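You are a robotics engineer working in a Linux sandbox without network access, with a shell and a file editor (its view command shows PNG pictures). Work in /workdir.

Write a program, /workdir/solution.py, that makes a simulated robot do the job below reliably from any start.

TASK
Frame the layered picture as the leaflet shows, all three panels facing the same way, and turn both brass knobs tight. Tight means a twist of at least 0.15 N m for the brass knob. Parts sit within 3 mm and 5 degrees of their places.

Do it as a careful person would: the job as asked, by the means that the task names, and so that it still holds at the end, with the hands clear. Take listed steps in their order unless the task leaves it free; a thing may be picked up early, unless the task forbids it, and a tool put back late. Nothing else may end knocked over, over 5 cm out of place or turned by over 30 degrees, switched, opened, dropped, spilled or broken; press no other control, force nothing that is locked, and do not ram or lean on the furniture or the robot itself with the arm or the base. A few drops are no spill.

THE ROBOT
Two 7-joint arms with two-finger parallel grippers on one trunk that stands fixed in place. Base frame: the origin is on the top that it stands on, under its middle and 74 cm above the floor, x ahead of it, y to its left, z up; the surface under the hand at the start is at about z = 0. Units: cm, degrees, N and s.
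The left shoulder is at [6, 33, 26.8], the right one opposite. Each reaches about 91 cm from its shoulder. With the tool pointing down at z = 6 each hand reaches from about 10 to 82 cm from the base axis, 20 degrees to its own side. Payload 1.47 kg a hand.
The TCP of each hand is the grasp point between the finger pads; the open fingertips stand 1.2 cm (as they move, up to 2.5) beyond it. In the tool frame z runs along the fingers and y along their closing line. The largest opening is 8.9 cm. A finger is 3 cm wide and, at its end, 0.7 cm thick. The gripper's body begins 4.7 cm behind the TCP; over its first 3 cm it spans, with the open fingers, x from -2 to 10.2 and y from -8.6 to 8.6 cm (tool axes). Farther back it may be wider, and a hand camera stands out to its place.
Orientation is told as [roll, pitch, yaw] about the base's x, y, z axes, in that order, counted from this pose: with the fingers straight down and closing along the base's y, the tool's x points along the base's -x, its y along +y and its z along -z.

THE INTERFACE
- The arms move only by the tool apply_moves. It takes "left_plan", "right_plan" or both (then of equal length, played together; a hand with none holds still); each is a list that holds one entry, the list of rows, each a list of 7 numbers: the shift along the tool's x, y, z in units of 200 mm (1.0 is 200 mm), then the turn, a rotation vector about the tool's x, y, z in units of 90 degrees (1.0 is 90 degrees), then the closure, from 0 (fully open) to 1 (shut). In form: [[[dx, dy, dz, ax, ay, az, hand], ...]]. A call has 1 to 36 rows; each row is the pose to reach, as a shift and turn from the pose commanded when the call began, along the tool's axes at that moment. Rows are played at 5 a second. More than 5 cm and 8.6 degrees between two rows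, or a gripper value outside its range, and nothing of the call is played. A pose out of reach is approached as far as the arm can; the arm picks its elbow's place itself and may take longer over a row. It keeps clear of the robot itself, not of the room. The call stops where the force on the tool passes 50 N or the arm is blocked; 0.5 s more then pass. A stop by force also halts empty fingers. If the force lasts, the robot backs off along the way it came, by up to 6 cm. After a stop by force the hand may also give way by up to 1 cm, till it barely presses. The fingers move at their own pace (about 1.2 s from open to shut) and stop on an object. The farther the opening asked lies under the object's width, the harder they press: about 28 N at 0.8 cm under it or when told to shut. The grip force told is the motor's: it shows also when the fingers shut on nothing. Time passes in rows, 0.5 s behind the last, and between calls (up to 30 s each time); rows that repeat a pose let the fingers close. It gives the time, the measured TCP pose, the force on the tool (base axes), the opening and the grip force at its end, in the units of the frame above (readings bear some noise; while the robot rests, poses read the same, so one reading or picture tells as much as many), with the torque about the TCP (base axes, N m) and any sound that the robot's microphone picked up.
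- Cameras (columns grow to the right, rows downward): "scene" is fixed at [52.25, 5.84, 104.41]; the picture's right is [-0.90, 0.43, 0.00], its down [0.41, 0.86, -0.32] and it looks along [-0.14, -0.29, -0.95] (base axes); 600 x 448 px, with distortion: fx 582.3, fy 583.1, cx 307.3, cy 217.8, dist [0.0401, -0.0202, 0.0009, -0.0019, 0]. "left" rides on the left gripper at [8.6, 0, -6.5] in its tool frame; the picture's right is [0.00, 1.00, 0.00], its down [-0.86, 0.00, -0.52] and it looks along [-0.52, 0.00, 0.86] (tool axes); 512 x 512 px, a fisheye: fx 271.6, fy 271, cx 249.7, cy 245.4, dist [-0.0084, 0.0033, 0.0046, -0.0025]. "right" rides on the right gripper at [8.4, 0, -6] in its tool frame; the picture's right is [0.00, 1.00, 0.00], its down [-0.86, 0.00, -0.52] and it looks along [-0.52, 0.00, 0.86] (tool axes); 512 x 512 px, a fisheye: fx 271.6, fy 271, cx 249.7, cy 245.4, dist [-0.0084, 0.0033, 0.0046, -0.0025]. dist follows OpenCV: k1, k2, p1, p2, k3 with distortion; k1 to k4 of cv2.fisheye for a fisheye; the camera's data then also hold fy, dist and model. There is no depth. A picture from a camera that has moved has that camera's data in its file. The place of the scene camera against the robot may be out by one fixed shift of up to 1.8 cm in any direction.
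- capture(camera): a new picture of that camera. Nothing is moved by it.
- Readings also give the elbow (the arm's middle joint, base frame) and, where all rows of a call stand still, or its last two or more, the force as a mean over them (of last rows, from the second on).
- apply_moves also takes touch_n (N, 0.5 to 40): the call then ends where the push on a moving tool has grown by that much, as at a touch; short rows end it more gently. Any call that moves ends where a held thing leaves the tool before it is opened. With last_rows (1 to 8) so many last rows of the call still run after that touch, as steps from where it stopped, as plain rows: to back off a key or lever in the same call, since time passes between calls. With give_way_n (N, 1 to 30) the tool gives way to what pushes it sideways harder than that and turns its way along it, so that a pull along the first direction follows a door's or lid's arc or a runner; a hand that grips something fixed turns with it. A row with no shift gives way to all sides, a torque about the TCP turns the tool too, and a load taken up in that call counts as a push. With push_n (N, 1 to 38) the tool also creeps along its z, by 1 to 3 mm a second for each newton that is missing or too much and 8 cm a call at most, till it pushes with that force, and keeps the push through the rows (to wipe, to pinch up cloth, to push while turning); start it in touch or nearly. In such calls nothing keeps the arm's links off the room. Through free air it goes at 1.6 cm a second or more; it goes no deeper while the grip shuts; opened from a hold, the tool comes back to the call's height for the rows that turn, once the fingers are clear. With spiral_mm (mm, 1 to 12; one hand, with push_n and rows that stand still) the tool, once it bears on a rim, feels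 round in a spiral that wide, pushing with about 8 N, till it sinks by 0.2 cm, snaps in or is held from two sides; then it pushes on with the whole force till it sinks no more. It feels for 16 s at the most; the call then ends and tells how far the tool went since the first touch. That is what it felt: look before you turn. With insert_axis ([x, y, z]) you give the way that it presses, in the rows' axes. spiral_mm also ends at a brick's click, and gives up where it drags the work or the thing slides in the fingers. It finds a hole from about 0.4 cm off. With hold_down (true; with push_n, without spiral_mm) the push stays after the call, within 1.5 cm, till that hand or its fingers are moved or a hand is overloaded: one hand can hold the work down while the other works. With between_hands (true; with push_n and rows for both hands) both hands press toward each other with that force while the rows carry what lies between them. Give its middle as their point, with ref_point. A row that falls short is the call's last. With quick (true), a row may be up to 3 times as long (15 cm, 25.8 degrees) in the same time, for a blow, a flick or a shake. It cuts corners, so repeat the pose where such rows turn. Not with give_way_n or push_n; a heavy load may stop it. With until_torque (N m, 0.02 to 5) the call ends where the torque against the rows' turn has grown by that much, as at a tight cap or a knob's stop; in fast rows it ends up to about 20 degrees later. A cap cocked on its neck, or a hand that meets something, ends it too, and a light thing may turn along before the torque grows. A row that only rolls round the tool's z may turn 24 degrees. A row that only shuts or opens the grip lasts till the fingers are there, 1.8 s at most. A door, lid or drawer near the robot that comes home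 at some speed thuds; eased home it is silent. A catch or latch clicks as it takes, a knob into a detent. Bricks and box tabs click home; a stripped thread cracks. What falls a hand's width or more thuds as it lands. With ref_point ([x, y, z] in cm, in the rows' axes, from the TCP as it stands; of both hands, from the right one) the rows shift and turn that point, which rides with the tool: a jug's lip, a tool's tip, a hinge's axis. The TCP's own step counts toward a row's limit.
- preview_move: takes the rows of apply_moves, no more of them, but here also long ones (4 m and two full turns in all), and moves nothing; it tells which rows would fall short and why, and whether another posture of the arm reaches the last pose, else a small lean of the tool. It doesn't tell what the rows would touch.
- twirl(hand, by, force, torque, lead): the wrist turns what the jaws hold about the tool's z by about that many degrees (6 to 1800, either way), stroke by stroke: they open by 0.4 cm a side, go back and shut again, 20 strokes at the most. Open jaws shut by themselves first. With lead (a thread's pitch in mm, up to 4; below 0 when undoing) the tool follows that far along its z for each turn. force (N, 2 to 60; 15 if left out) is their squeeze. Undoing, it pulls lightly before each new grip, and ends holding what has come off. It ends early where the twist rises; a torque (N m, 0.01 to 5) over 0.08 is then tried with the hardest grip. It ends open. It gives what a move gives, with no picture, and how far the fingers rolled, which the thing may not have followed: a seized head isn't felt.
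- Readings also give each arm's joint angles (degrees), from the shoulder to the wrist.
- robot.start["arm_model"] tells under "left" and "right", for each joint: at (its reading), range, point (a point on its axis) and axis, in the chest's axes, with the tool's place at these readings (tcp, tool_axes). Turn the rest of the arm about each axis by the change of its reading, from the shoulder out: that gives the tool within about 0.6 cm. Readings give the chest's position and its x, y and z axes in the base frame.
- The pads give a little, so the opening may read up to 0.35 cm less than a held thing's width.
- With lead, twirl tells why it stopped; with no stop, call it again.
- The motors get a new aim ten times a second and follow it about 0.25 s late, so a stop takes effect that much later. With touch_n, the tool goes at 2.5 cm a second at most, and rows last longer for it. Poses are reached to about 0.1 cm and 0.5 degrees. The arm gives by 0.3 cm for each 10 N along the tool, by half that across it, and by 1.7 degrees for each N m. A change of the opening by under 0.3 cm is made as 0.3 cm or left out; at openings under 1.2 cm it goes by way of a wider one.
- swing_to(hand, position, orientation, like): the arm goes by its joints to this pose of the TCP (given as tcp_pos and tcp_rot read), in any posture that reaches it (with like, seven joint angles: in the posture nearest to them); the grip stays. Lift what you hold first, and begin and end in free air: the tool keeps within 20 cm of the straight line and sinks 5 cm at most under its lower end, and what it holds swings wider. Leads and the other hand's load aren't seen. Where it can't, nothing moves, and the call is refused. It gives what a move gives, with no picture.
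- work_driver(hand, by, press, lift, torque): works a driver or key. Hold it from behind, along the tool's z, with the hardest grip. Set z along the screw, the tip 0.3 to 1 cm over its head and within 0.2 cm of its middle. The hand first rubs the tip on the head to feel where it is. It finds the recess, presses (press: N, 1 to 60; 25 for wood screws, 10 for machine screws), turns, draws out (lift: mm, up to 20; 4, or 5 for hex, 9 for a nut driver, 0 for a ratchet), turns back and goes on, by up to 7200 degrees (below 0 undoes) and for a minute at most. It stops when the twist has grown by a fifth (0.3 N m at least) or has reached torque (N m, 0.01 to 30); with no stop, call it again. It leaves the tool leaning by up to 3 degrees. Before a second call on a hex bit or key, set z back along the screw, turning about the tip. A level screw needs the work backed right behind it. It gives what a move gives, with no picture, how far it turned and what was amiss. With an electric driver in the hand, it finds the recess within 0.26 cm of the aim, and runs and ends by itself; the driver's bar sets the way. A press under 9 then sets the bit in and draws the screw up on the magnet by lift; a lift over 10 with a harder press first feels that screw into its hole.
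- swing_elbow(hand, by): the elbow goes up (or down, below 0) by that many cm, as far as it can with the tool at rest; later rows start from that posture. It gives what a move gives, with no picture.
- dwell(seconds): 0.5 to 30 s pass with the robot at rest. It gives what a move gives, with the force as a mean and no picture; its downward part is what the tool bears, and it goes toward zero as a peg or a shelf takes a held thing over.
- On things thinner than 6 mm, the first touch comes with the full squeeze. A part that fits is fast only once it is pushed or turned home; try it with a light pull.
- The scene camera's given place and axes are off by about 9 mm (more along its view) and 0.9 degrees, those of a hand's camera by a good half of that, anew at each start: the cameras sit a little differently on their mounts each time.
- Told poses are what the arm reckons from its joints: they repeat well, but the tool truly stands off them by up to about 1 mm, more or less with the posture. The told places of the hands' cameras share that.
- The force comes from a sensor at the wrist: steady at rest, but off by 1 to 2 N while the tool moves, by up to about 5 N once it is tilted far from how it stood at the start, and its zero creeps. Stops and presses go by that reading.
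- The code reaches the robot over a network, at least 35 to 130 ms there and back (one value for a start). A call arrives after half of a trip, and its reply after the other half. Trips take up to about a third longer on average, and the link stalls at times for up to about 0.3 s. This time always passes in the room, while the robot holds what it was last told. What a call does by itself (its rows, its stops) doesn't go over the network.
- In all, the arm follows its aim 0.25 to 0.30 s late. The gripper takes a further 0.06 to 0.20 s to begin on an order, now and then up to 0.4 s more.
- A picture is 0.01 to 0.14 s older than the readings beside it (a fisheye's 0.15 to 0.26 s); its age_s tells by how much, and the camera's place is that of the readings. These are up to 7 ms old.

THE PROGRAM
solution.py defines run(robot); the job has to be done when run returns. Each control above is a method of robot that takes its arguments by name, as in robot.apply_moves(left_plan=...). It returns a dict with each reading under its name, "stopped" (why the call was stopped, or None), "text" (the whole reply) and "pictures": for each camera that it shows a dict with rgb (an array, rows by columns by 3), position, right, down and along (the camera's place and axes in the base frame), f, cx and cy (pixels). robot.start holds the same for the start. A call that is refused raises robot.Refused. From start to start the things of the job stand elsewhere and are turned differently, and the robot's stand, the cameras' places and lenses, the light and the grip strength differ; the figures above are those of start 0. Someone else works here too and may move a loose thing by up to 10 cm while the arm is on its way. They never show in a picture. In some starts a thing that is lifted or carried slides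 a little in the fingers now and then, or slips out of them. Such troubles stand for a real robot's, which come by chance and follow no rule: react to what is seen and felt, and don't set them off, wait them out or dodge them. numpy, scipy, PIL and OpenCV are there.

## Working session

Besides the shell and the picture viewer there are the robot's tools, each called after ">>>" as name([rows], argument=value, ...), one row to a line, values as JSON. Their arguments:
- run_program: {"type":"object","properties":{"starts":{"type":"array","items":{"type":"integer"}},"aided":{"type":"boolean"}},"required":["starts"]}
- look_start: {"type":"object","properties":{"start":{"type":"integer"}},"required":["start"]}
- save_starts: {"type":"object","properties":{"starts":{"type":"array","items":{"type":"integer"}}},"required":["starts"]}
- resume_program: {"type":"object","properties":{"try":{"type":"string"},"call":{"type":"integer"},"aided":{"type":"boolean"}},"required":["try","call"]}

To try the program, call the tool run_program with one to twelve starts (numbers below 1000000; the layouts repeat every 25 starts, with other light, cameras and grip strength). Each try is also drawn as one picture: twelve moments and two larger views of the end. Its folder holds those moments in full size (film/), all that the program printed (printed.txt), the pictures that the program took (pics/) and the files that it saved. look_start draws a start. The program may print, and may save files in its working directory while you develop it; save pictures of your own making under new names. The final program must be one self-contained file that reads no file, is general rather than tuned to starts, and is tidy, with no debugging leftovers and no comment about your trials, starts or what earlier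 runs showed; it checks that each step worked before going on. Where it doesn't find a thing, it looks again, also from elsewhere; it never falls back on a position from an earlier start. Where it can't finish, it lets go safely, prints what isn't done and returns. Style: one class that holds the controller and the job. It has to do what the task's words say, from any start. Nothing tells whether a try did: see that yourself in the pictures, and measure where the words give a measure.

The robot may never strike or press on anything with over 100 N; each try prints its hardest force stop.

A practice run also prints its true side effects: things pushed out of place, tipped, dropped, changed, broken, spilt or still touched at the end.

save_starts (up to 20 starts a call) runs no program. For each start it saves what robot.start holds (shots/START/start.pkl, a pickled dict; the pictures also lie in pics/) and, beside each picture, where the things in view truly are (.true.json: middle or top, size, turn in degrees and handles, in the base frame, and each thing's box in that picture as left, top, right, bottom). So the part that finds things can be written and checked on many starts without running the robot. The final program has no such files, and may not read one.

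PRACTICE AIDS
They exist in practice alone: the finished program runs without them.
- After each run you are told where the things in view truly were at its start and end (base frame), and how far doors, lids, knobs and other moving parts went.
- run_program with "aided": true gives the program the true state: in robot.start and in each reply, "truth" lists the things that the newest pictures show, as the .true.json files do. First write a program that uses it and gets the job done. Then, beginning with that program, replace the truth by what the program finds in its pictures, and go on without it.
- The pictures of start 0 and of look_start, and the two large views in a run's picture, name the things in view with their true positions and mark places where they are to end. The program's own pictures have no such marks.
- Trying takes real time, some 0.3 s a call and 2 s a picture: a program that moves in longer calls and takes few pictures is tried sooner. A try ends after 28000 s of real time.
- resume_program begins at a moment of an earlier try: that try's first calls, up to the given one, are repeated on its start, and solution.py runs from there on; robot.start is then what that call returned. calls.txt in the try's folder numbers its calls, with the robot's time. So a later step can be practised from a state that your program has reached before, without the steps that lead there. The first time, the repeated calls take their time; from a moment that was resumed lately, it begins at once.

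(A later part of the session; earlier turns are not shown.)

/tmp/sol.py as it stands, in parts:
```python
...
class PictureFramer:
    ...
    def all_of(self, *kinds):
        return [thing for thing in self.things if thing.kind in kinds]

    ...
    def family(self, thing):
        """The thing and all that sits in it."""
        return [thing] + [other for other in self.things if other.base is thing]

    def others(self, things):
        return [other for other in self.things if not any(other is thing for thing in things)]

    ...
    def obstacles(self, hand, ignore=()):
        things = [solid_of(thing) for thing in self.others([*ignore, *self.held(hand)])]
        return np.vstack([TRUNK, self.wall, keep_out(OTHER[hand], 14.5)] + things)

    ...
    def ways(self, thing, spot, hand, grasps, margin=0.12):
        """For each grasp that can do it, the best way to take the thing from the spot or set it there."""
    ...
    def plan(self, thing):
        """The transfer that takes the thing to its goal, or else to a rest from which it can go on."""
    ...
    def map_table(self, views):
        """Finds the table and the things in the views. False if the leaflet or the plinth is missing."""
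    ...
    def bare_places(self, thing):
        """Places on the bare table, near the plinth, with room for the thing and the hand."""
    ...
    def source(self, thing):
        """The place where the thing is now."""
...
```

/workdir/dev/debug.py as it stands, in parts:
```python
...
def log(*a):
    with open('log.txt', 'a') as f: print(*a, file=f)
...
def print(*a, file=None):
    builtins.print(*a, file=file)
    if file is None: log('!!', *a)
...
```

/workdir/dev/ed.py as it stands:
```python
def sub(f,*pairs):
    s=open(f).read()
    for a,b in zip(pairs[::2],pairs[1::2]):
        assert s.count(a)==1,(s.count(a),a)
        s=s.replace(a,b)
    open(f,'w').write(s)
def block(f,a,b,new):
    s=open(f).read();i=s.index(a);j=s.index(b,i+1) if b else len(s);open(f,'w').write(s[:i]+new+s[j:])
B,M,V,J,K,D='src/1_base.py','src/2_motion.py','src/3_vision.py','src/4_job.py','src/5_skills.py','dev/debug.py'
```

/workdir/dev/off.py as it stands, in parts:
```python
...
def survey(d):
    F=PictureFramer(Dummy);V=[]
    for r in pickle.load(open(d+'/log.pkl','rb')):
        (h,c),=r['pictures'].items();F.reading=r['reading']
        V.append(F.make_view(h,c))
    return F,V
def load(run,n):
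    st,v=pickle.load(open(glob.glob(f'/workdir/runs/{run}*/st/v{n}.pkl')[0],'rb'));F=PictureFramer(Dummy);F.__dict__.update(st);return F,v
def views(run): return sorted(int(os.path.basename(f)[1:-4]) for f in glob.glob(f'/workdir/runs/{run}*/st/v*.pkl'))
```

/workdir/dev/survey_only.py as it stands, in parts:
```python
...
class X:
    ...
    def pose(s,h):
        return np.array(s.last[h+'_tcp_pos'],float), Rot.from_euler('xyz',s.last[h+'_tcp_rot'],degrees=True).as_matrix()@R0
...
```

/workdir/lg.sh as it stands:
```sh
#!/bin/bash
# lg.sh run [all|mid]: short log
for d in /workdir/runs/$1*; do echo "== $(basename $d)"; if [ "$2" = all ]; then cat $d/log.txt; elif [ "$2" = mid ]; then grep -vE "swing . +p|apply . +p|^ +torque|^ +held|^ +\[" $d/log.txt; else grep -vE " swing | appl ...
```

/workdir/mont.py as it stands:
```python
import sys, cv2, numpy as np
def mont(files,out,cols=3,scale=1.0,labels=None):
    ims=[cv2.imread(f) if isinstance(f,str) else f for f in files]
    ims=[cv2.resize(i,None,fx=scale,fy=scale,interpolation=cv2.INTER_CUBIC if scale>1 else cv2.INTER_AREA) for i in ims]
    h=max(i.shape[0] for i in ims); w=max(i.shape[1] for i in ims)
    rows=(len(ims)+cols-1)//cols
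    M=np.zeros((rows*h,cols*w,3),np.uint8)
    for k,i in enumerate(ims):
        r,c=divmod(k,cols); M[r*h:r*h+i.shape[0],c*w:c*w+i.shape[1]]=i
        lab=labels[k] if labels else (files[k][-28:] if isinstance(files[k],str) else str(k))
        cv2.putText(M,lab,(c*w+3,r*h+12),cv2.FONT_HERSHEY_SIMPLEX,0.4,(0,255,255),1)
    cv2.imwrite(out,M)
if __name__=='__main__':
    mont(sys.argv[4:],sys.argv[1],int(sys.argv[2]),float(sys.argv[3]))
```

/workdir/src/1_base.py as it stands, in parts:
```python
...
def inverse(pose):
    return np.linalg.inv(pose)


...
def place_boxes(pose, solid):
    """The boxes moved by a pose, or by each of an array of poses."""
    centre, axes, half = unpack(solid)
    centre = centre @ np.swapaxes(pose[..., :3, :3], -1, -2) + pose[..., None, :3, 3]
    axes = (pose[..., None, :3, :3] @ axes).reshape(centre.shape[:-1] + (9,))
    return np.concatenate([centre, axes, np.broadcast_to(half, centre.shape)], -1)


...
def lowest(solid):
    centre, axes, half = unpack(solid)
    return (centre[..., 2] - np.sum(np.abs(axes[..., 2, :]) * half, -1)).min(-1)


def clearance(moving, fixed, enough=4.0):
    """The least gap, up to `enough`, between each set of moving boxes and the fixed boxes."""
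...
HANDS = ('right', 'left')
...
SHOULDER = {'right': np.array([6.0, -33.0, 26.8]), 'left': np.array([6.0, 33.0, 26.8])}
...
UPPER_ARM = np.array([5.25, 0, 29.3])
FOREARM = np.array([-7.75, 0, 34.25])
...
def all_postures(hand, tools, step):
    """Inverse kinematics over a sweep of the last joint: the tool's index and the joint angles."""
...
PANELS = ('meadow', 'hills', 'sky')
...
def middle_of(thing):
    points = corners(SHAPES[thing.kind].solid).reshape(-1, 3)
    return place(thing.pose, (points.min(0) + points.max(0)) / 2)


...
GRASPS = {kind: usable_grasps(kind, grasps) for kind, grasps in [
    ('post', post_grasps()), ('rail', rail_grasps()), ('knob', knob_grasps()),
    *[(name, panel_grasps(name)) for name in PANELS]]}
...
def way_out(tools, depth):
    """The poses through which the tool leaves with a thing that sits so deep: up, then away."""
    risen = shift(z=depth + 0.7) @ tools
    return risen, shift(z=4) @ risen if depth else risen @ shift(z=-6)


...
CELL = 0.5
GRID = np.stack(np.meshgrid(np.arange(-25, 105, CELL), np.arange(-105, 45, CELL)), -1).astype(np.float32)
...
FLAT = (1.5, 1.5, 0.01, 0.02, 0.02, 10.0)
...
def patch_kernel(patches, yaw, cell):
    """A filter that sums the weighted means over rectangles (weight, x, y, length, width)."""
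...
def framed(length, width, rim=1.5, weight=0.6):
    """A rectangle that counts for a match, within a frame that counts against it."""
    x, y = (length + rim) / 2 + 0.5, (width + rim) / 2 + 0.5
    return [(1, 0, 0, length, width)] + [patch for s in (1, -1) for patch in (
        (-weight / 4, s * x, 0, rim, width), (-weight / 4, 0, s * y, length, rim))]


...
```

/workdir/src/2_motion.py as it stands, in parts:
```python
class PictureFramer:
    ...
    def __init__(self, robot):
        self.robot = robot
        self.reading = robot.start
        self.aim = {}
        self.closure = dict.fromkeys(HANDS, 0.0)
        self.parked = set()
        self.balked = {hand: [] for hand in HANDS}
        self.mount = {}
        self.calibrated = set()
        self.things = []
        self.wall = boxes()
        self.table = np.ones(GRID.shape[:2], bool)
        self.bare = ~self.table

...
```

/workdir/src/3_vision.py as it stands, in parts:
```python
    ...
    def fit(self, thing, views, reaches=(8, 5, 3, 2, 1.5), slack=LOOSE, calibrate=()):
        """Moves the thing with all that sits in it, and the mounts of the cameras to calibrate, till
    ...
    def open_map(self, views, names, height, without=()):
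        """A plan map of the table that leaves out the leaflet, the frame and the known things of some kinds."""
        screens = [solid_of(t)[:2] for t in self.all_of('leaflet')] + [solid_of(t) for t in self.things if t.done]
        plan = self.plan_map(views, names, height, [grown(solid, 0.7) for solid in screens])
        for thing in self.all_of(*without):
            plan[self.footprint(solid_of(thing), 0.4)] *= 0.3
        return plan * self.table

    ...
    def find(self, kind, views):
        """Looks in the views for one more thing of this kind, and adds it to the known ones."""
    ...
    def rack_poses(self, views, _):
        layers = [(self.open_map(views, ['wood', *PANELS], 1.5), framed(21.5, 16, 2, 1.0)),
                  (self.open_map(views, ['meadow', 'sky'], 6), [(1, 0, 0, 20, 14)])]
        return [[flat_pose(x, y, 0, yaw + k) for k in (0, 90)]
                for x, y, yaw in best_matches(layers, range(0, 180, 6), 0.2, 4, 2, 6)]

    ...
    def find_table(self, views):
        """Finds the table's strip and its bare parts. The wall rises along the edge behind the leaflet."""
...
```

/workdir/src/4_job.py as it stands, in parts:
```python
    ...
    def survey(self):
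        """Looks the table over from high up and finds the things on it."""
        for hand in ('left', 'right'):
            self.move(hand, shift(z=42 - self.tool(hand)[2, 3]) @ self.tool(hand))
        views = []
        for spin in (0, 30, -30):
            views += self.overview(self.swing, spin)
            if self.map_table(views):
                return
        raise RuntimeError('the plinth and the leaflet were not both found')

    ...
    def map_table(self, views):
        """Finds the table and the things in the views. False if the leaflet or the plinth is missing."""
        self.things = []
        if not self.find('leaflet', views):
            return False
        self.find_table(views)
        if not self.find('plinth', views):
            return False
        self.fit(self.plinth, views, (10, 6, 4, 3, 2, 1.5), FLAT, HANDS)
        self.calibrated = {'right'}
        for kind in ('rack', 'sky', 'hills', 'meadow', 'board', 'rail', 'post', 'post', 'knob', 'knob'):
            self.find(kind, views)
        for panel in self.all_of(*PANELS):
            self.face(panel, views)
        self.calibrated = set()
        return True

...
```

>>> run_program(starts=[500,503,516,517,521,522,524,407], aided=true)

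```text
start 500: the program ran to its end; ended at 308 s after 217 calls; force stops 0; side effects: none; picture: runs/034_start500/film.png
truly, at the start (base frame, cm): picture plinth middle [35.4, -14.7, 1.4], turned -124.0 degrees; frame post middle [15.5, 3.6, 9.4], turned 129.0 degrees; frame post middle [12.0, -13.9, 8.3], turned 135.0 degrees; frame rail middle [27.0, 7.3, 1.6], turned 125.0 degrees; meadow panel middle [59.0, -37.1, 3.7], turned 115.0 degrees; hills panel middle [63.8, -34.9, 5.4], turned 115.0 degrees; sky panel middle [54.3, -39.3, 7.2], turned 115.0 degrees; brass knob middle [14.0, 11.7, 2.0], turned 13.0 degrees; brass knob middle [8.8, 8.5, 2.0], turned 171.0 degrees; leaflet middle [36.6, -56.1, 13.3], turned 135.0 degrees; panel rack middle [59.0, -37.1, 1.2], turned 115.0 degrees; moulding board middle [23.6, 4.6, 1.3], turned 129.0 degrees
truly, at the end (base frame, cm): picture plinth middle [35.4, -14.7, 1.4], turned -124.0 degrees; frame post middle [30.0, -22.6, 9.6], turned -124.0 degrees; frame post middle [40.6, -6.8, 9.6], turned 56.0 degrees; frame rail middle [27.0, 7.3, 1.6], turned 125.0 degrees; meadow panel middle [59.0, -37.1, 3.7], turned 115.0 degrees; hills panel middle [63.8, -34.9, 5.4], turned 115.0 degrees; sky panel middle [54.3, -39.3, 7.2], turned 115.0 degrees; brass knob middle [14.0, 11.7, 2.0], turned 13.0 degrees; brass knob middle [8.8, 8.5, 2.0], turned 171.0 degrees; panel rack middle [59.0, -37.1, 1.2], turned 115.0 degrees; leaflet middle [36.6, -56.1, 13.3], turned 135.0 degrees
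RuntimeError: the meadow was not found
done 2 calls 217 pics 53 real 508 cpu 42

start 503: the program ran to its end; ended at 344 s after 220 calls; force stops 0; side effects: none; picture: runs/034_start503/film.png
truly, at the start (base frame, cm): picture plinth middle [25.6, -35.8, 1.4], turned 66.0 degrees; frame post middle [59.0, -64.0, 1.7], turned 121.0 degrees; frame post middle [57.1, -44.3, 8.3], turned -67.0 degrees; frame rail middle [41.6, -58.8, 1.6], turned -59.0 degrees; meadow panel middle [13.1, -16.7, 3.7], turned -35.0 degrees; hills panel middle [10.1, -20.9, 5.4], turned -35.0 degrees; sky panel middle [16.1, -12.4, 7.2], turned -35.0 degrees; brass knob middle [49.1, -53.0, 2.0], turned 128.0 degrees; brass knob middle [44.5, -45.6, 2.0], turned 110.0 degrees; leaflet middle [36.1, -5.0, 13.3], turned -43.0 degrees; moulding board middle [48.0, -54.9, 1.3], turned -59.0 degrees
truly, at the end (base frame, cm): picture plinth middle [25.6, -35.8, 1.4], turned 66.0 degrees; frame post middle [21.8, -44.5, 9.6], turned -113.0 degrees; frame post middle [29.4, -27.1, 9.6], turned 66.0 degrees; frame rail middle [41.6, -58.8, 1.6], turned -59.0 degrees; meadow panel middle [50.6, -36.1, 0.7], turned 127.0 degrees; hills panel middle [8.4, -23.4, 2.1], turned -23.0 degrees; sky panel middle [18.7, -14.0, 8.6], turned -44.0 degrees; brass knob middle [49.1, -53.0, 2.0], turned 128.0 degrees; brass knob middle [44.5, -45.6, 2.0], turned 110.0 degrees; leaflet middle [36.1, -4.9, 13.3], turned -43.0 degrees; panel rack middle [13.1, -16.7, 1.2], turned -35.0 degrees
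done 2 calls 218 pics 48 real 619 cpu 57

start 516: the program ran to its end; ended at 483 s after 310 calls; force stops 0; side effects: none; picture: runs/034_start516/film.png
truly, at the start (base frame, cm): picture plinth middle [35.5, -43.2, 1.4], turned 75.0 degrees; frame post middle [72.2, -68.1, 9.1], turned 8.0 degrees; frame post middle [65.2, -53.2, 8.3], turned 136.0 degrees; frame rail middle [45.3, -67.8, 1.6], turned 159.0 degrees; meadow panel middle [17.1, -23.3, 3.7], turned -41.0 degrees; hills panel middle [13.7, -27.3, 5.4], turned -41.0 degrees; sky panel middle [20.5, -19.4, 7.2], turned -41.0 degrees; brass knob middle [72.7, -75.3, 1.2], turned 106.0 degrees; brass knob middle [55.2, -62.8, 2.0], turned -146.0 degrees; leaflet middle [46.4, -7.9, 13.3], turned -41.0 degrees; moulding board middle [56.3, -65.8, 1.3], turned -50.0 degrees; panel rack middle [17.1, -23.3, 1.2], turned -41.0 degrees
truly, at the end (base frame, cm): picture plinth middle [35.5, -43.2, 1.4], turned 75.0 degrees; frame post middle [37.9, -34.0, 9.6], turned 75.0 degrees; frame post middle [33.1, -52.4, 9.6], turned -104.0 degrees; frame rail middle [45.3, -67.8, 1.6], turned 159.0 degrees; meadow panel middle [17.1, -23.3, 3.7], turned -41.0 degrees; hills panel middle [35.5, -43.2, 7.2], turned -105.0 degrees; sky panel middle [27.0, -12.8, 0.6], turned -45.0 degrees; brass knob middle [72.7, -75.3, 1.2], turned 106.0 degrees; brass knob middle [55.2, -62.8, 2.0], turned -146.0 degrees; leaflet middle [46.5, -7.8, 13.3], turned -41.0 degrees; panel rack middle [17.1, -23.3, 1.2], turned -41.0 degrees
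done 2 calls 308 pics 48 real 781 cpu 71

start 517: the program ran to its end; ended at 402 s after 256 calls; force stops 0; side effects: pic hills is still touched; picture: runs/034_start517/film.png
truly, at the start (base frame, cm): picture plinth middle [37.9, -42.1, 1.4], turned 136.0 degrees; frame post middle [69.4, -70.0, 1.8], turned 109.0 degrees; frame post middle [63.8, -51.3, 8.3], turned 16.0 degrees; frame rail middle [53.0, -77.1, 1.6], turned -9.0 degrees; meadow panel middle [18.1, -23.2, 3.7], turned -37.0 degrees; hills panel middle [14.9, -27.4, 5.4], turned -37.0 degrees; sky panel middle [21.2, -19.1, 7.2], turned -37.0 degrees; brass knob middle [46.5, -62.7, 2.0], turned -52.0 degrees; brass knob middle [49.6, -57.1, 2.0], turned 134.0 degrees; leaflet middle [47.7, -7.4, 13.3], turned -26.0 degrees; panel rack middle [18.1, -23.2, 1.2], turned -37.0 degrees; moulding board middle [57.3, -65.1, 1.3], turned -45.0 degrees
truly, at the end (base frame, cm): picture plinth middle [37.9, -42.1, 1.4], turned 136.0 degrees; frame post middle [31.0, -35.5, 9.6], turned 136.0 degrees; frame post middle [44.8, -48.6, 9.6], turned -43.0 degrees; frame rail middle [53.0, -77.1, 1.6], turned -9.0 degrees; meadow panel middle [18.7, -23.3, 4.4], turned -37.0 degrees; hills panel middle [20.8, -31.1, 3.8], turned -39.0 degrees; sky panel middle [21.5, -18.7, 7.2], turned -37.0 degrees; brass knob middle [46.5, -62.7, 2.0], turned -52.0 degrees; brass knob middle [49.6, -57.1, 2.0], turned 134.0 degrees; panel rack middle [18.1, -23.2, 1.2], turned -37.0 degrees; leaflet middle [47.7, -7.4, 13.3], turned -26.0 degrees
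Trying again: no way was found to take hold of the post.
Trying again: no way was found to take hold of the post.
Trying again: no way was found to take hold of the post.
Trying again: no way was found to take hold of the post.
Trying again: the post slipped out of the fingers.
done 2 calls 254 pics 59 real 710 cpu 77

start 521: the program ran to its end; ended at 505 s after 343 calls; force stops 0; side effects: pic hills is still touched; picture: runs/034_start521/film.png
truly, at the start (base frame, cm): picture plinth middle [37.6, -23.7, 1.4], turned 144.0 degrees; frame post middle [16.4, 18.5, 1.5], turned -38.0 degrees; frame post middle [15.4, -16.7, 8.3], turned -73.0 degrees; frame rail middle [27.1, 9.3, 1.6], turned 142.0 degrees; meadow panel middle [62.3, -41.6, 3.7], turned 120.0 degrees; hills panel middle [66.8, -39.0, 5.4], turned 120.0 degrees; sky panel middle [57.8, -44.2, 7.2], turned 120.0 degrees; brass knob middle [6.6, 15.3, 1.2], turned -128.0 degrees; brass knob middle [25.2, 0.0, 2.0], turned 23.0 degrees; leaflet middle [40.2, -56.8, 13.3], turned 133.0 degrees; moulding board middle [22.4, 3.4, 1.3], turned 142.0 degrees; panel rack middle [62.3, -41.6, 1.2], turned 120.0 degrees
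truly, at the end (base frame, cm): picture plinth middle [37.6, -23.7, 1.4], turned 144.0 degrees; frame post middle [45.3, -29.3, 9.6], turned -36.0 degrees; frame post middle [29.9, -18.1, 9.6], turned 144.0 degrees; frame rail middle [27.1, 9.3, 1.6], turned 142.0 degrees; meadow panel middle [62.0, -41.2, 4.4], turned 120.0 degrees; hills panel middle [37.7, -23.9, 19.3], turned 144.0 degrees; sky panel middle [57.4, -44.5, 7.2], turned 120.0 degrees; brass knob middle [6.6, 15.3, 1.2], turned -128.0 degrees; brass knob middle [25.2, 0.0, 2.0], turned 23.0 degrees; leaflet middle [40.2, -56.8, 13.3], turned 133.0 degrees; panel rack middle [62.3, -41.6, 1.2], turned 120.0 degrees; moulding board middle [22.4, 3.4, 1.3], turned 142.0 degrees
Trying again: the post is no longer where it was.
Trying again: the post is no longer where it was.
Trying again: the post is no longer where it was.
Trying again: the post is no longer where it was.
Trying again: the post is no longer where it was.
Trying again: the post is no longer where it was.
Trying again: the post is no longer where it was.
Trying again: the post is no longer where it was.
Trying again: the post is no longer where it was.
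Trying again: the post is no longer where it was.
done 2 calls 341 pics 74 real 794 cpu 64

start 522: the program ran to its end; ended at 414 s after 261 calls; force stops 0; side effects: none; picture: runs/034_start522/film.png
truly, at the start (base frame, cm): picture plinth middle [34.6, -41.1, 1.4], turned -21.0 degrees; frame post middle [66.2, -71.4, 1.8], turned 159.0 degrees; frame post middle [62.4, -48.1, 8.3], turned -179.0 degrees; frame rail middle [57.3, -77.3, 1.6], turned -38.0 degrees; meadow panel middle [16.9, -20.9, 3.7], turned -54.0 degrees; hills panel middle [12.7, -24.0, 5.4], turned -54.0 degrees; sky panel middle [21.1, -17.8, 7.2], turned -54.0 degrees; brass knob middle [73.5, -65.9, 2.0], turned 51.0 degrees; brass knob middle [52.3, -57.8, 2.0], turned 172.0 degrees; leaflet middle [39.6, -7.8, 13.3], turned -40.0 degrees; panel rack middle [16.9, -20.9, 1.2], turned -54.0 degrees
truly, at the end (base frame, cm): picture plinth middle [34.6, -41.0, 1.4], turned -21.0 degrees; frame post middle [25.7, -37.7, 9.6], turned 159.0 degrees; frame post middle [43.5, -44.5, 9.6], turned -21.0 degrees; frame rail middle [57.3, -77.3, 1.6], turned -38.0 degrees; meadow panel middle [16.9, -20.9, 3.7], turned -54.0 degrees; hills panel middle [12.6, -23.9, 5.4], turned -54.0 degrees; sky panel middle [20.8, -18.2, 7.2], turned -54.0 degrees; brass knob middle [73.5, -65.9, 2.0], turned 51.0 degrees; brass knob middle [52.3, -57.8, 2.0], turned 172.0 degrees; leaflet middle [39.6, -7.8, 13.3], turned -40.0 degrees; panel rack middle [16.9, -20.9, 1.2], turned -54.0 degrees
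done 2 calls 261 pics 55 real 730 cpu 79

start 524: the program ran to its end; ended at 353 s after 233 calls; force stops 0; side effects: none; picture: runs/034_start524/film.png
truly, at the start (base frame, cm): picture plinth middle [35.5, -42.6, 1.4], turned 97.0 degrees; frame post middle [68.0, -70.3, 1.8], turned 157.0 degrees; frame post middle [65.7, -53.9, 8.3], turned 161.0 degrees; frame rail middle [48.1, -68.1, 1.6], turned -64.0 degrees; meadow panel middle [15.8, -20.5, 3.7], turned -54.0 degrees; hills panel middle [11.6, -23.6, 5.4], turned -54.0 degrees; sky panel middle [19.9, -17.5, 7.2], turned -54.0 degrees; brass knob middle [76.0, -67.8, 1.2], turned -70.0 degrees; brass knob middle [57.8, -62.4, 2.0], turned -60.0 degrees; leaflet middle [43.0, -8.6, 13.3], turned -57.0 degrees; panel rack middle [15.8, -20.5, 1.2], turned -54.0 degrees; moulding board middle [57.7, -64.6, 1.3], turned -40.0 degrees
truly, at the end (base frame, cm): picture plinth middle [35.5, -42.6, 1.4], turned 97.0 degrees; frame post middle [34.4, -33.2, 9.6], turned 97.0 degrees; frame post middle [36.7, -52.0, 9.6], turned -83.0 degrees; frame rail middle [48.1, -68.1, 1.6], turned -64.0 degrees; meadow panel middle [17.0, -19.8, 2.6], turned -59.0 degrees; hills panel middle [11.7, -18.0, 2.9], turned -48.0 degrees; sky panel middle [20.4, -17.1, 7.2], turned -54.0 degrees; brass knob middle [76.0, -67.8, 1.2], turned -70.0 degrees; brass knob middle [57.8, -62.4, 2.0], turned -60.0 degrees; panel rack middle [15.8, -20.5, 1.2], turned -54.0 degrees; leaflet middle [43.0, -8.6, 13.3], turned -57.0 degrees
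done 2 calls 232 pics 50 real 610 cpu 61

start 407: the program ran to its end; ended at 381 s after 246 calls; force stops 0; side effects: none; picture: runs/034_start407/film.png
truly, at the start (base frame, cm): picture plinth middle [39.8, -24.7, 1.4], turned 10.0 degrees; frame post middle [16.6, 16.2, 1.8], turned 82.0 degrees; frame post middle [8.9, -9.0, 8.3], turned 165.0 degrees; frame rail middle [32.7, 4.9, 1.6], turned 122.0 degrees; meadow panel middle [63.3, -43.2, 3.7], turned 104.0 degrees; hills panel middle [68.4, -42.0, 5.4], turned 104.0 degrees; sky panel middle [58.3, -44.5, 7.2], turned 104.0 degrees; brass knob middle [24.3, -1.5, 2.0], turned 76.0 degrees; brass knob middle [25.6, 5.4, 2.0], turned 27.0 degrees; leaflet middle [35.6, -57.6, 13.3], turned 135.0 degrees; panel rack middle [63.3, -43.2, 1.2], turned 104.0 degrees; moulding board middle [22.9, 5.4, 1.3], turned 122.0 degrees
truly, at the end (base frame, cm): picture plinth middle [39.8, -24.7, 1.4], turned 10.0 degrees; frame post middle [49.2, -23.1, 9.6], turned 10.0 degrees; frame post middle [30.4, -26.4, 9.6], turned -170.0 degrees; frame rail middle [32.7, 4.9, 1.6], turned 122.0 degrees; meadow panel middle [61.2, -44.0, 2.6], turned 103.0 degrees; hills panel middle [40.4, -25.4, 12.3], turned -174.0 degrees; sky panel middle [50.9, -37.2, 2.0], turned 178.0 degrees; brass knob middle [24.3, -1.5, 2.0], turned 76.0 degrees; brass knob middle [25.6, 5.4, 2.0], turned 27.0 degrees; panel rack middle [63.3, -43.2, 1.2], turned 104.0 degrees; leaflet middle [35.6, -57.6, 13.3], turned 135.0 degrees
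done 2 calls 246 pics 53 real 648 cpu 63
```

```bash
cd /workdir && ./lg.sh 034_start500 | grep -v " ref " | head -22;  ./lg.sh 034_start517 | head -24; ./lg.sh 033_start517 | head -8; ./lg.sh 034_start521 | head -30
```

```text
== 034_start500
survey leaflet[-.03 -.29 -.02] plinth[.03 -.02 0] rack[-32.34 38.33 0] board[39.58 -39.63 0] rail[-.01 .07 .05] post[-.05 .05 -.09] post[-.03 .08 .01] knob[.05 .03 -.2] knob[.05 .01 -.15]
#29 INSTALL post t35
 calibrated right [8.46 -.4 -6.81] err[-.02 .01 0] tilt .0/0
 #48 examine post m0.64 lead12.6 [15.51 3.59 9.39] err[.01 -.01 -.01] tilt .1/0
 #48 pick post right cost0.2 lean15 [65. -22. 4. 145. 19. 50 108.] grasp [.41 0 11.3] [-.26 0 -.97]
 #58 put post final=True cost0.2 lean15 [26. -28. 3. 146. -6. 76. -25.]
 #81 examine post m0.81 lead12.9 [30.09 -22.59 9.59] err[.09 .01 -.01] tilt .1/0
#81 INSTALL post t126
 #88 examine post m0.80 lead11.3 [12.1 -13.8 8.29] err[.1 .1 -.01] tilt .2/0
 #88 pick post right cost0.4 lean30 [77. -25. -14. 149. 4. 83. 19.] grasp [.2 .5 9.37] [0 -.5 -.87]
 #98 put post final=True cost0.4 lean30 [40 9. -17. 116. 28. 76. 45.]
 #122 examine post m0.71 lead16.5 [40.72 -6.81 9.6] err[.12 -.01 0] tilt .1/0
 calibrated left [8.23 -.05 -6.19] err[.02 -.04 -.01] tilt .0/0
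 #147 find_again meadow 2 False [26.66 1.23 2.45] err[-32.34 38.33 -1.25] tilt .0/0
 #154 find_again meadow 4 False [26.66 1.23 2.45] err[-32.34 38.33 -1.25] tilt .0/0
 #185 find_again meadow 13 False [26.66 1.23 2.45] err[-32.34 38.33 -1.25] tilt .0/0
 #195 find_again meadow 16 False [26.66 1.23 2.45] err[-32.34 38.33 -1.25] tilt .0/0
 #206 find_again meadow 19 False [26.66 1.23 2.45] err[-32.34 38.33 -1.25] tilt .0/0
 #217 find_again meadow 22 False [26.66 1.23 2.45] err[-32.34 38.33 -1.25] tilt .0/0
Traceback (most recent call last):
== 034_start517
survey leaflet[-.5 .01 -.02] plinth[.04 .01 0] rack[-.02 0 0] sky[.04 .06 0] hills[.1 -.02 -.02] meadow[-.04 .01 -.25] board rail[-.04 -.04 .02] post[.01 -.03 .08] post[.01 -.04 .1] knob[-.04 -.03 .07] knob[.05 -.07 .03]
#29 INSTALL post t36
 calibrated right [9.17 -.1 -6.31] err[.03 -.01 0] tilt .0/0
 #50 examine post m0.70 lead23.8 [69.42 -70.02 1.8] err[.02 -.02 0] tilt 89.9/90
!! Trying again: no way was found to take hold of the post.
 #56 examine post m0.65 lead27.9 [69.41 -69.98 1.85] err[.01 .02 .05] tilt 89.7/90
!! Trying again: no way was found to take hold of the post.
 #62 examine post m0.58 lead21.1 [69.49 -70.04 1.85] err[.09 -.04 .05] tilt 89.8/90
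!! Trying again: no way was found to take hold of the post.
 #68 examine post m0.66 lead20.1 [69.4 -69.96 1.86] err[0 .04 .06] tilt 89.7/90
!! Trying again: no way was found to take hold of the post.
 #74 examine post m0.75 lead25.1 [69.41 -70.01 1.85] err[.01 -.01 .05] tilt 89.8/90
 #74 pick post right cost4.3 lean15 [-23. 66. -2. 36. -14. 76. -88.] grasp [2.45 0 6.4] [-.97 0 .26]
 #78 ref post m0.68 seen57 [0 -.01 .05 .01 0 0] err[.01 -.06 .05] tilt 89.8/90
 #83 put post final=False cost3.1 lean15 [-11. 18. 0 117. 19. 50 66.]
!! Trying again: the post slipped out of the fingers.
 #92 examine post False m0.26 lead5.6 [68.34 -57.28 2.45] err[-1.46 1.32 -.25] tilt 103.6/78
 #98 find_again post 2 [69.81 -58.65 2.71] err[.01 -.05 .01] tilt 78.5/78
 #104 examine post m0.70 lead36.6 [69.77 -58.63 2.69] err[-.03 -.03 -.01] tilt 77.7/78
 #104 pick post right cost2.1 lean48 [-22. 25. -9. 116. 96. 31. -133.] grasp [1.96 0 11.55] [-.5 0 -.87]
 #108 ref post m0.58 seen63 [-.01 -.07 0 -.27 .04 -.06] err[-.01 -.07 -.01] tilt 77.7/78
 #113 put post final=True cost1.1 lean30 [-37. -16. 17. 136. 15. 88. 17.]
 #117 ref post m0.80 seen63 [.06 .04 0 .11 -.06 .02] err[.03 0 .07] tilt .3/0
== 033_start517
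survey leaflet[-.48 .01 -.02] plinth[.06 .01 0] rack[.01 -.01 0] sky[.07 .06 0] hills[.13 -.03 -.02] meadow[0 0 -.25] board rail[0 -.02 .06] post[.04 -.02 .1] post[.04 -.04 .1] knob[0 -.03 .03] knob[.1 -.06 .03]
#29 INSTALL post t36
 calibrated right [9.16 -.13 -6.31] err[.02 0 0] tilt .0/0
 #50 examine post m0.74 lead38.4 [69.5 -69.97 1.8] err[.1 .03 0] tilt 89.9/90
 #50 pick post right cost2.4 lean15 [-26. 65. 2. 39. -17. 73. -88.] grasp [2.14 0 7.98] [-.97 0 .26]
 #54 ref post m0.68 seen59 [.01 .04 .09 .01 0 0] err[.03 -.04 0] tilt 89.9/90
 #59 put post final=False cost1.7 lean15 [-6. 18. -3. 118. 21. 49. 66.]
== 034_start521
survey leaflet[-.18 -.08 -.03] plinth[.02 .04 0] rack sky[.04 .01 0] hills[0 .18 -.02] meadow[.04 .05 -.25] board[-.07 .08 0] rail[-.09 .01 .01] post[.03 -.01 .19] post[.02 .08 .02] knob[-.07 .11 .02] knob[.04 .07 .34]
#29 INSTALL post t33
 calibrated right [8.78 -.11 -7.9] err[-.02 0 0] tilt .0/0
 #50 examine post m0.72 lead32.4 [16.33 18.53 1.55] err[-.07 .03 .05] tilt 90.8/91
 #50 pick post left cost4.8 lean61 [-29. 41. -5. 135. -149. -66. -12.] grasp [1.96 0 13.55] [-.5 0 -.87]
 calibrated left [8.79 -.38 -7.12] err[-.01 -.02 0] tilt .0/0
 #72 ref post False m0.39 seen57 [-.01 .04 .06 .21 .03 0] err[-.03 .07 .05] tilt 90.8/91
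!! Trying again: the post is no longer where it was.
 #80 examine post m0.80 lead45.6 [16.37 18.53 1.48] err[-.03 .03 -.02] tilt 91.0/91
 #80 pick post left cost4.9 lean61 [-30 41. -4. 135. -150 -66. -12.] grasp [1.96 0 13.55] [-.5 0 -.87]
 #85 ref post False m0.40 seen57 [0 0 -.01 0 0 0] err[-.04 .03 -.02] tilt 91.0/91
!! Trying again: the post is no longer where it was.
 #93 examine post m0.79 lead45.5 [16.31 18.54 1.47] err[-.09 .04 -.03] tilt 90.9/91
 #93 pick post left cost5.0 lean61 [-30 41. -4. 135. -150 -66. -12.] grasp [1.96 0 13.55] [-.5 0 -.87]
 #98 ref post False m0.39 seen57 [0 .03 .01 .07 .01 0] err[-.07 .04 -.03] tilt 90.9/91
!! Trying again: the post is no longer where it was.
 #106 examine post m0.80 lead46.2 [16.35 18.52 1.5] err[-.05 .02 0] tilt 91.1/91
 #106 pick post left cost5.0 lean62 [-30 41. -4. 135. -150 -66. -12.] grasp [1.96 0 13.55] [-.5 0 -.87]
 #111 ref post False m0.38 seen57 [0 .01 .02 -.02 0 0] err[-.04 .03 .01] tilt 91.1/91
!! Trying again: the post is no longer where it was.
 #119 examine post m0.80 lead45.8 [16.36 18.53 1.5] err[-.04 .03 0] tilt 91.1/91
 #119 pick post left cost5.0 lean62 [-31. 41. -4. 135. -150 -66. -12.] grasp [1.96 0 13.55] [-.5 0 -.87]
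 #124 ref post False m0.39 seen57 [0 0 .01 .04 .01 0] err[-.04 .05 0] tilt 91.1/91
!! Trying again: the post is no longer where it was.
 #132 examine post m0.79 lead45.8 [16.35 18.54 1.48] err[-.05 .04 -.02] tilt 91.0/91
 #132 pick post left cost5.0 lean61 [-30 41. -4. 135. -150 -66. -12.] grasp [1.96 0 13.55] [-.5 0 -.87]
 #137 ref post False m0.37 seen57 [0 .04 -.01 .23 .04 0] err[-.05 .03 -.02] tilt 91.0/91
!! Trying again: the post is no longer where it was.
 #145 examine post m0.79 lead41.4 [16.36 18.54 1.48] err[-.04 .04 -.02] tilt 91.0/91
```

```bash
cd /workdir && ./lg.sh 034 | grep -E "==|DROP|TRUTH|!! the" | sed "s/'name': //; s/'centre': //" | head -90
```

```text
== 034_start407
 #164 DROP meadow from [63.47 -43.03 12.95]
!! the meadow slipped out of the fingers
TRUTH 179 {'meadow panel', [61.1, -44.0, 2.6], 'yaw': 103.0, 'tilt': 90, 'foot_top_z': [2.4, 2.8]}
 #197 DROP hills from [39.64 -24.69 24.37]
!! the hills slipped out of the fingers
TRUTH 212 {'hills panel', [39.9, -24.7, 16.1], 'yaw': -170.0, 'tilt': 27, 'foot_top_z': [8.1, 24.1]}
 #232 DROP sky from [48.08 -30.88 24.21]
!! the sky slipped out of the fingers
TRUTH 246 {'sky panel', [50.9, -37.2, 2.0], 'yaw': 178.0, 'tilt': 90, 'foot_top_z': [.0, 3.9]}
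== 034_start500
== 034_start503
 #138 DROP meadow from [49.49 -33.49 36.87]
!! the meadow slipped out of the fingers
TRUTH 152 {'meadow panel', [50.6, -36.1, .7], 'yaw': 127.0, 'tilt': 102, 'foot_top_z': [.0, 1.5]}
 #170 DROP hills from [10.28 -20.91 18.15]
!! the hills slipped out of the fingers
TRUTH 184 {'hills panel', [8.4, -23.4, 2.1], 'yaw': -23.0, 'tilt': 111, 'foot_top_z': [-.3, 4.6]}
 #202 DROP sky from [18.6 -13.99 28.05]
!! the sky slipped out of the fingers
TRUTH 218 {'sky panel', [18.7, -14.0, 8.6], 'yaw': -44.0, 'tilt': 0, 'foot_top_z': [2.4, 14.8]}
== 034_start516
 #219 DROP meadow from [17.04 -23.33 12.96]
!! the meadow slipped out of the fingers
TRUTH 235 {'meadow panel', [17.1, -23.3, 3.7], 'yaw': -41.0, 'tilt': 0, 'foot_top_z': [1.0, 6.4]}
 #260 DROP hills from [35.75 -43.24 24.51]
!! the hills slipped out of the fingers
TRUTH 275 {'hills panel', [35.5, -43.2, 7.2], 'yaw': -105.0, 'tilt': 0, 'foot_top_z': [2.8, 11.6]}
 #294 DROP sky from [23. -20.31 28.38]
!! the sky slipped out of the fingers
TRUTH 308 {'sky panel', [27.0, -12.8, .6], 'yaw': -45.0, 'tilt': 93, 'foot_top_z': [.0, 1.2]}
== 034_start517
 #193 DROP meadow from [17.97 -23.38 19.58]
!! the meadow slipped out of the fingers
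TRUTH 208 {'meadow panel', [18.7, -23.4, 4.4], 'yaw': -37.0, 'tilt': 7, 'foot_top_z': [1.0, 7.8]}
 #228 DROP hills from [21.25 -27.56 26.01]
!! the hills slipped out of the fingers
TRUTH 244 {'hills panel', [20.7, -31.1, 4.0], 'yaw': -40.0, 'tilt': 74, 'foot_top_z': [2.3, 5.6]}
!! the sky is no longer where it was
== 034_start521
 #298 DROP meadow from [62.45 -41.5 9.08]
!! the meadow slipped out of the fingers
TRUTH 312 {'meadow panel', [62.0, -41.2, 4.4], 'yaw': 120.0, 'tilt': 5, 'foot_top_z': [1.0, 7.8]}
 #335 DROP hills from [37.49 -23.69 20.39]
!! the hills missed its grooves
== 034_start522
 #171 DROP meadow from [16.73 -20.93 7.57]
!! the meadow slipped out of the fingers
TRUTH 187 {'meadow panel', [16.9, -20.9, 3.7], 'yaw': -54.0, 'tilt': 0, 'foot_top_z': [1.0, 6.4]}
 #207 DROP hills from [12.66 -24.09 10.5]
!! the hills slipped out of the fingers
TRUTH 229 {'hills panel', [12.6, -23.9, 5.4], 'yaw': -54.0, 'tilt': 0, 'foot_top_z': [1.0, 9.8]}
 #247 DROP sky from [21.13 -17.76 22.43]
!! the sky slipped out of the fingers
TRUTH 261 {'sky panel', [20.8, -18.2, 7.2], 'yaw': -54.0, 'tilt': 5, 'foot_top_z': [1.0, 13.3]}
== 034_start524
 #172 DROP meadow from [15.58 -20.62 9.13]
!! the meadow slipped out of the fingers
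TRUTH 188 {'meadow panel', [17.0, -19.8, 2.6], 'yaw': -59.0, 'tilt': 90, 'foot_top_z': [2.4, 2.8]}
 #206 DROP hills from [12.77 -22.79 30.82]
!! the hills slipped out of the fingers
TRUTH 221 {'hills panel', [11.7, -18.0, 2.9], 'yaw': -48.0, 'tilt': 86, 'foot_top_z': [2.4, 3.5]}
!! the sky is no longer where it was
```

```bash
cd /workdir && cat t8.py | head -30; ls runs/034_start500 | head; cat > dev/sv.py <<'E'
exec(open('/workdir/dev/off.py').read())
import json,re
def truth(start):
    T=[]
    for f in glob.glob(f'/workdir/shots/{start%25}/pics/*.true.json'):
        for u in json.load(open(f))['things']:
            if not any(u['name']==w['name'] and np.allclose(u['centre'],w['centre'],atol=.3) for w in T): T.append(u)
    return T
def surveys(pat='0*'):
    for d in sorted(glob.glob(f'/workdir/runs/{pat}')):
        run=os.path.basename(d);start=int(run.split('start')[1])
        if os.path.exists(d+'/log.pkl') and run.startswith('008'):
            F,V=survey(d)
        elif os.path.exists(d+'/log.txt') and open(d+'/log.txt').read().find('\nsurvey')>0:
            first=min(int(os.path.basename(f)[1:-4]) for f in glob.glob(d+'/st/s*.pkl'))
            ns=[n for n in views(run) if n<=first]
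            if len(ns)<8: continue
            V=[load(run,n)[1] for n in ns];F=load(run,ns[-1])[0]
            for v in V: v.materials=v.light=None
        else: continue
        yield run,start,F,V
def terr(t,T):
    c=[u for u in T if t.kind in u['name'].split()[-1:]+u['name'].split()[:1]]
    return min([np.linalg.norm((middle_of(t)-u['centre'])[:2]) for u in c] or [-1])
E
cat > t9.py <<'E'
exec(open('dev/sv.py').read())
def bm(layers,yaws,thin=2):
    grid = GRID[::thin, ::thin]
    S=[np.array([cv2.filter2D(plan[::thin, ::thin], -1, patch_kernel(patches, yaw, CELL * thin),borderType=cv2.BORDER_CONSTANT) for yaw in yaws]) for plan,patches in layers]
    return grid,S
for run,start,F,V in surveys('03*'):
    F.things=[];F.find('leaflet',V);F.find_table(V);F.find('plinth',V);F.fit(F.plinth, V, (10, 6, 4, 3, 2, 1.5), FLAT, HANDS)
    layers = [(F.open_map(V, ['wood', *PANELS], 1.5), framed(21.5, 16, 2, 1.0)),(F.open_map(V, ['meadow', 'sky'], 6), [(1, 0, 0, 20, 14)])]
    grid,S=bm(layers,range(0,180,6));T=truth(start)
    c=[u for u in T if 'meadow' in u['name'] or 'rack' in u['name'] or 'hills' in u['name'] or 'sky' in u['name']][0]['centre']
    near=np.linalg.norm(grid-c[:2],axis=-1)<20
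    o=[]
    for m in (near,~near):
        k=np.unravel_index(((S[0]+S[1])*m).argmax(),S[0].shape);o+=[S[0][k],S[1][k]]
    print(run,np.array(o))
E
python3 t9.py
```

```text
exec(open('tp.py').read().split('for n in map')[0])
def radii(T,g,hand='right'):
    S=place_boxes(T,g);c,a,h=unpack(S)
    u=np.array(list(itertools.product(np.linspace(-1,1,7),repeat=3)))
    P=(c[:,None]+(u*h[:,None])@np.swapaxes(a,1,2)).reshape(-1,3);r=np.linalg.norm(P[:,:2]-SHOULDER[hand][:2],axis=1)
    return [round(r[(P[:,2]>a)&(P[:,2]<=b)].min(initial=99),1) for a,b in ((0,8),(8,12),(12,16),(16,20),(20,33))]
if __name__=='__main__':
 for n in map(int,sys.argv[1:]):
    F=world(n);print(n,'rack',F.all_of('rack')[0].pose[:2,3],[(p.kind,round(np.linalg.norm(p.pose[:2,3]-SHOULDER['right'][:2]),1)) for p in F.all_of(*PANELS)])
    for t in F.all_of('post'):
        g=F.goals(t.kind)[0];t.pose=spot_pose(g,g.poses[0]);t.done=True
    for t in [F.all_of(k)[0] for k in PANELS[:int(os.environ.get("NP",3))]]:
        for _ in range(3):
            p=plan(F,t)
            if p is None: print('  ',t.kind,'NONE');g=F.goals(t.kind)[0];t.pose=spot_pose(g,g.poses[0]);break
            w=p.pick;print('  ',t.kind,w.hand,show(w),show(p.put),p.put.spot.final,radii(spot_pose(w.spot,w.pose)@w.grasp.pose,w.grasp.solid),w.joints.round(),w.grasp.pose[:3,3],"drop",p.put.drop)
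            t.pose=spot_pose(p.put.spot,p.put.spot.poses[0])
            if p.put.spot.final: break
        t.done=True;t.base=F.plinth
calls.txt
film
film.png
log.txt
pics
printed.txt
solution.py
st
033_start500 [0.77 0.02 0.57 0.  ]
033_start501 [0.82 0.02 0.62 0.  ]
033_start503 [0.71 0.01 0.7  0.  ]
033_start506 [0.79 0.03 0.7  0.  ]
033_start510 [0.77 0.01 0.73 0.  ]
033_start512 [0.76 0.01 0.62 0.  ]
033_start516 [0.76 0.01 0.56 0.  ]
033_start517 [0.74 0.02 0.67 0.  ]
033_start519 [0.75 0.01 0.77 0.  ]
033_start521 [0.77 0.03 0.69 0.  ]
033_start522 [0.75 0.   0.7  0.  ]
033_start524 [0.75 0.   0.59 0.  ]
034_start407 [0.76 0.03 0.68 0.  ]
034_start500 [0.78 0.02 0.57 0.  ]
034_start503 [0.71 0.01 0.69 0.  ]
034_start516 [0.76 0.01 0.56 0.  ]
034_start517 [0.74 0.02 0.67 0.  ]
034_start521 [0.77 0.03 0.7  0.  ]
034_start522 [0.76 0.   0.7  0.  ]
034_start524 [0.76 0.   0.59 0.  ]
```

```bash
cd /workdir && python3 - <<'E'
exec(open('/workdir/dev/ed.py').read())
sub(V,"""                  (self.open_map(views, ['meadow', 'sky'], 6), [(1, 0, 0, 20, 14)])]""",
"""                  (self.open_map(views, ['black'], 2), [(-1, 0, 0, 24, 19)])]""")
sub(J,"""        for kind in ('rack', 'sky', 'hills', 'meadow', 'board', 'rail', 'post', 'post', 'knob', 'knob'):
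            self.find(kind, views)
""","""        # The rack is told from the board by the panels that stand in it.
        while not self.all_of(*PANELS) and self.find('rack', views):
            for kind in reversed(PANELS):
                self.find(kind, views)
        self.things = self.others([rack for rack in self.all_of('rack') if len(self.family(rack)) == 1])
        for kind in ('board', 'rail', 'post', 'post', 'knob', 'knob'):
            self.find(kind, views)
""","""        self.calibrated = set()
        return True
""","""        self.calibrated = set()
        return bool(self.all_of('rack'))
""","False if the leaflet or the plinth is missing.","False if the leaflet, the plinth or the rack is missing.",
"'the plinth and the leaflet were not both found'","'the leaflet, the plinth and the rack were not all found'")
E
cat > dev/svall.py <<'E'
exec(open('/workdir/dev/sv.py').read())
for run,start,F,V in surveys(sys.argv[1]):
    t0=time.time();ok=F.map_table(V);T=truth(start)
    bad=[f'{t.kind}:{terr(t,T):.1f}' for t in F.things if terr(t,T)>(1.2 if t.kind=='leaflet' else .6)]
    kinds=[t.kind for t in F.things];miss=[k for k,n in dict(rack=1,board=1,sky=1,hills=1,meadow=1,rail=1,post=2,knob=2).items() if kinds.count(k)!=n]
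    for t in F.all_of('board',*PANELS):
        for u in T:
            if t.kind in u['name']:
                d=(np.degrees(np.arctan2(t.pose[1,0],t.pose[0,0]))-u['yaw']+180)%360-180
                if abs(d)>5: bad.append(f'{t.kind}-yaw{d:.0f}')
    print(run[:3],start,ok,bad,miss,round(time.time()-t0),end=' | ',flush=True)
E
(python3 dev/svall.py '0[01]*' > /tmp/a.txt 2>&1 &) ; timeout 570 python3 dev/svall.py '0[23]*' ; echo; cat /tmp/a.txt
```

```text
024 301 True [] [] 19 | 024 306 True [] [] 19 | 024 309 True [] [] 17 | 024 311 True [] [] 17 | 024 318 True [] [] 20 | 024 320 True [] [] 19 | 024 321 True [] [] 20 | 024 323 True ['knob:22.3'] [] 19 | 027 323 True ['knob:22.1'] [] 17 | 027 400 True [] [] 18 | 027 402 True [] [] 19 | 027 403 True [] [] 17 | 027 404 True [] [] 16 | 027 405 True [] [] 15 | 027 407 True [] [] 16 | 027 408 True [] [] 16 | 027 410 True [] [] 16 | 027 413 True [] [] 15 | 027 414 True [] [] 16 | 027 415 True [] [] 17 | 033 500 True [] [] 16 | 033 501 True [] [] 16 | 033 503 True [] [] 16 | 033 506 True [] [] 17 | 033 510 True [] [] 20 | 033 512 True [] [] 17 | 033 516 True [] [] 18 | 033 517 True [] [] 15 | 033 519 True [] [] 16 | 033 521 True [] [] 16 | 033 522 True [] [] 15 | 033 524 True [] [] 16 | 034 407 True [] [] 17 | 
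008 101 True [] [] 18 | 008 102 True [] [] 19 | 008 104 True [] [] 20 | 008 106 True [] [] 18 | 008 109 True [] [] 17 | 008 113 True [] [] 17 | 008 114 True [] [] 18 | 008 116 True [] [] 17 | 008 118 True [] [] 18 | 008 120 True [] [] 18 | 008 123 True ['knob:22.3'] [] 16 | 008 124 True [] [] 16 | 
```

```bash
cd /workdir && python3 dev/svall.py '034_start50*'; cat > t9.py <<'E'
exec(open('dev/off.py').read())
ns=views('034_start517');print(ns[:24])
F,v=load('034_start517',53)
t=min(F.all_of('post'),key=lambda t:t.pose[2,2]);print(middle_of(t),t.pose[:3,:3])
b=F.all_of('board')[0];print('in board',inverse(b.pose)@t.pose)
src=F.source(t)
for h in HANDS[:1]:
    W=F.ways(t,src,h,GRASPS['post']);print(h,len(W),[(round(w.cost,1),w.grasp.pose[:3,3].round(1),w.grasp.width) for w in W[:5]])
    tools=np.array([t.pose@g.pose for g in GRASPS['post']]);S=np.array([place_boxes(T,g.solid) for T,g in zip(tools,GRASPS['post'])])
    gaps=np.minimum(clearance(S,F.obstacles(h,[t])),lowest(S));ok=gaps>.12;print(ok.sum())
    idx,J=all_postures(h,tools[ok],8);print('ik',len(set(idx)))
    far=way_out(tools[ok],0)[1];i2,J2=all_postures(h,far,8);print('ikfar',len(set(i2)),len(set(idx)&set(i2)))
    for k in sorted(set(idx))[:40:4]: g=np.array(GRASPS['post'])[ok][k];print(g.pose[:3,3],g.pose[:3,2],g.width,gaps[ok][k].round(2),J[idx==k][0].round())
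print(F.bare_places(t))
E
python3 t9.py
```

```text
034 500 True [] [] 15 | 034 503 True [] [] 16 | [5, 8, 11, 14, 17, 20, 23, 26, 29, 33, 36, 39, 42, 47, 50, 53, 56, 59, 62, 65, 68, 71, 74, 78]
[ 69.42 -70.02   1.8 ] [[-0.02 -0.93 -0.38]
 [ 0.01  0.38 -0.93]
 [ 1.   -0.02  0.  ]]
in board [[-0.02 -0.92  0.39  9.41]
 [-0.   -0.39 -0.92 11.34]
 [ 1.   -0.02  0.    1.58]
 [ 0.    0.    0.    1.  ]]
right 0 []
92
ik 0
ikfar 0 0
[array([ 56. , -36.5]), array([ 43.5, -28. ])]
```

```bash
cd /workdir && cat >> t9.py <<'E'
for g,T,gp in list(zip(np.array(GRASPS['post'])[ok],tools[ok],gaps[ok]))[::8]: print(T[:3,3],T[:3,2],T[:3,0],g.exact,gp.round(2), np.linalg.norm(T[:3,3]-24.68*T[:3,2]-SHOULDER['right']).round(1))
print(np.linalg.norm(UPPER_ARM)+np.linalg.norm(FOREARM))
import pickle
print([(j['range']) for j in pickle.load(open('shots/0/start.pkl','rb'))['arm_model']['right']['joints']])
E
python3 t9.py | tail -15
```

```text
ikfar 0 0
[array([ 56. , -36.5]), array([ 43.5, -28. ])]
[ 67.23 -75.28   3.82] [ 0.28  0.65 -0.71] [-0.26 -0.66 -0.71] True 0.26 79.9
[ 67.99 -73.43   3.43] [ 0.02 -0.01 -1.  ] [-0.38 -0.93  0.  ] True 0.25 73.6
[ 67.79 -73.91   3.74] [ 0.11  0.23 -0.97] [0.36 0.9  0.26] True 0.26 75.2
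[ 68.93 -71.12   3.81] [ 0.28  0.65 -0.71] [0.26 0.66 0.71] True 0.25 78.1
[ 67.91 -73.59   4.35] [ 0.11  0.23 -0.97] [-0.36 -0.9  -0.26] False 0.86 75.1
[ 69.31 -70.19   3.53] [ 0.02 -0.01 -1.  ] [-0.38 -0.93  0.  ] False 0.34 73.0
[ 67.6  -74.35   4.14] [ 0.02 -0.01 -1.  ] [-0.38 -0.93  0.  ] False 0.96 73.8
[ 68.4  -72.4    4.05] [-0.08 -0.25 -0.97] [-0.37 -0.89  0.26] False 0.56 72.5
[ 68.42 -72.33   4.34] [-0.08 -0.25 -0.97] [ 0.37  0.89 -0.26] False 0.85 72.5
[ 69.31 -70.19   3.53] [ 0.02 -0.01 -1.  ] [ 0.38  0.93 -0.  ] False 0.34 73.0
[ 67.6  -74.35   4.14] [ 0.02 -0.01 -1.  ] [ 0.38  0.93 -0.  ] False 0.96 73.8
[ 67.91 -73.59   4.35] [ 0.11  0.23 -0.97] [0.36 0.9  0.26] False 0.86 75.1
64.88251360404468Traceback (most recent call last):
  File "/workdir/t9.py", line 18, in <module>
    print([(j['range']) for j in pickle.load(open('shots/0/start.pkl','rb'))['arm_model']['right']['joints']])
                                 ~~~~~~~~~~~~~~~~~~~~~~~~~~~~~~~~~~~~~~~~~~~~~~~~~~~~~~~~~~~~~~~~~^^^^^^^^^^
KeyError: 'joints'
```

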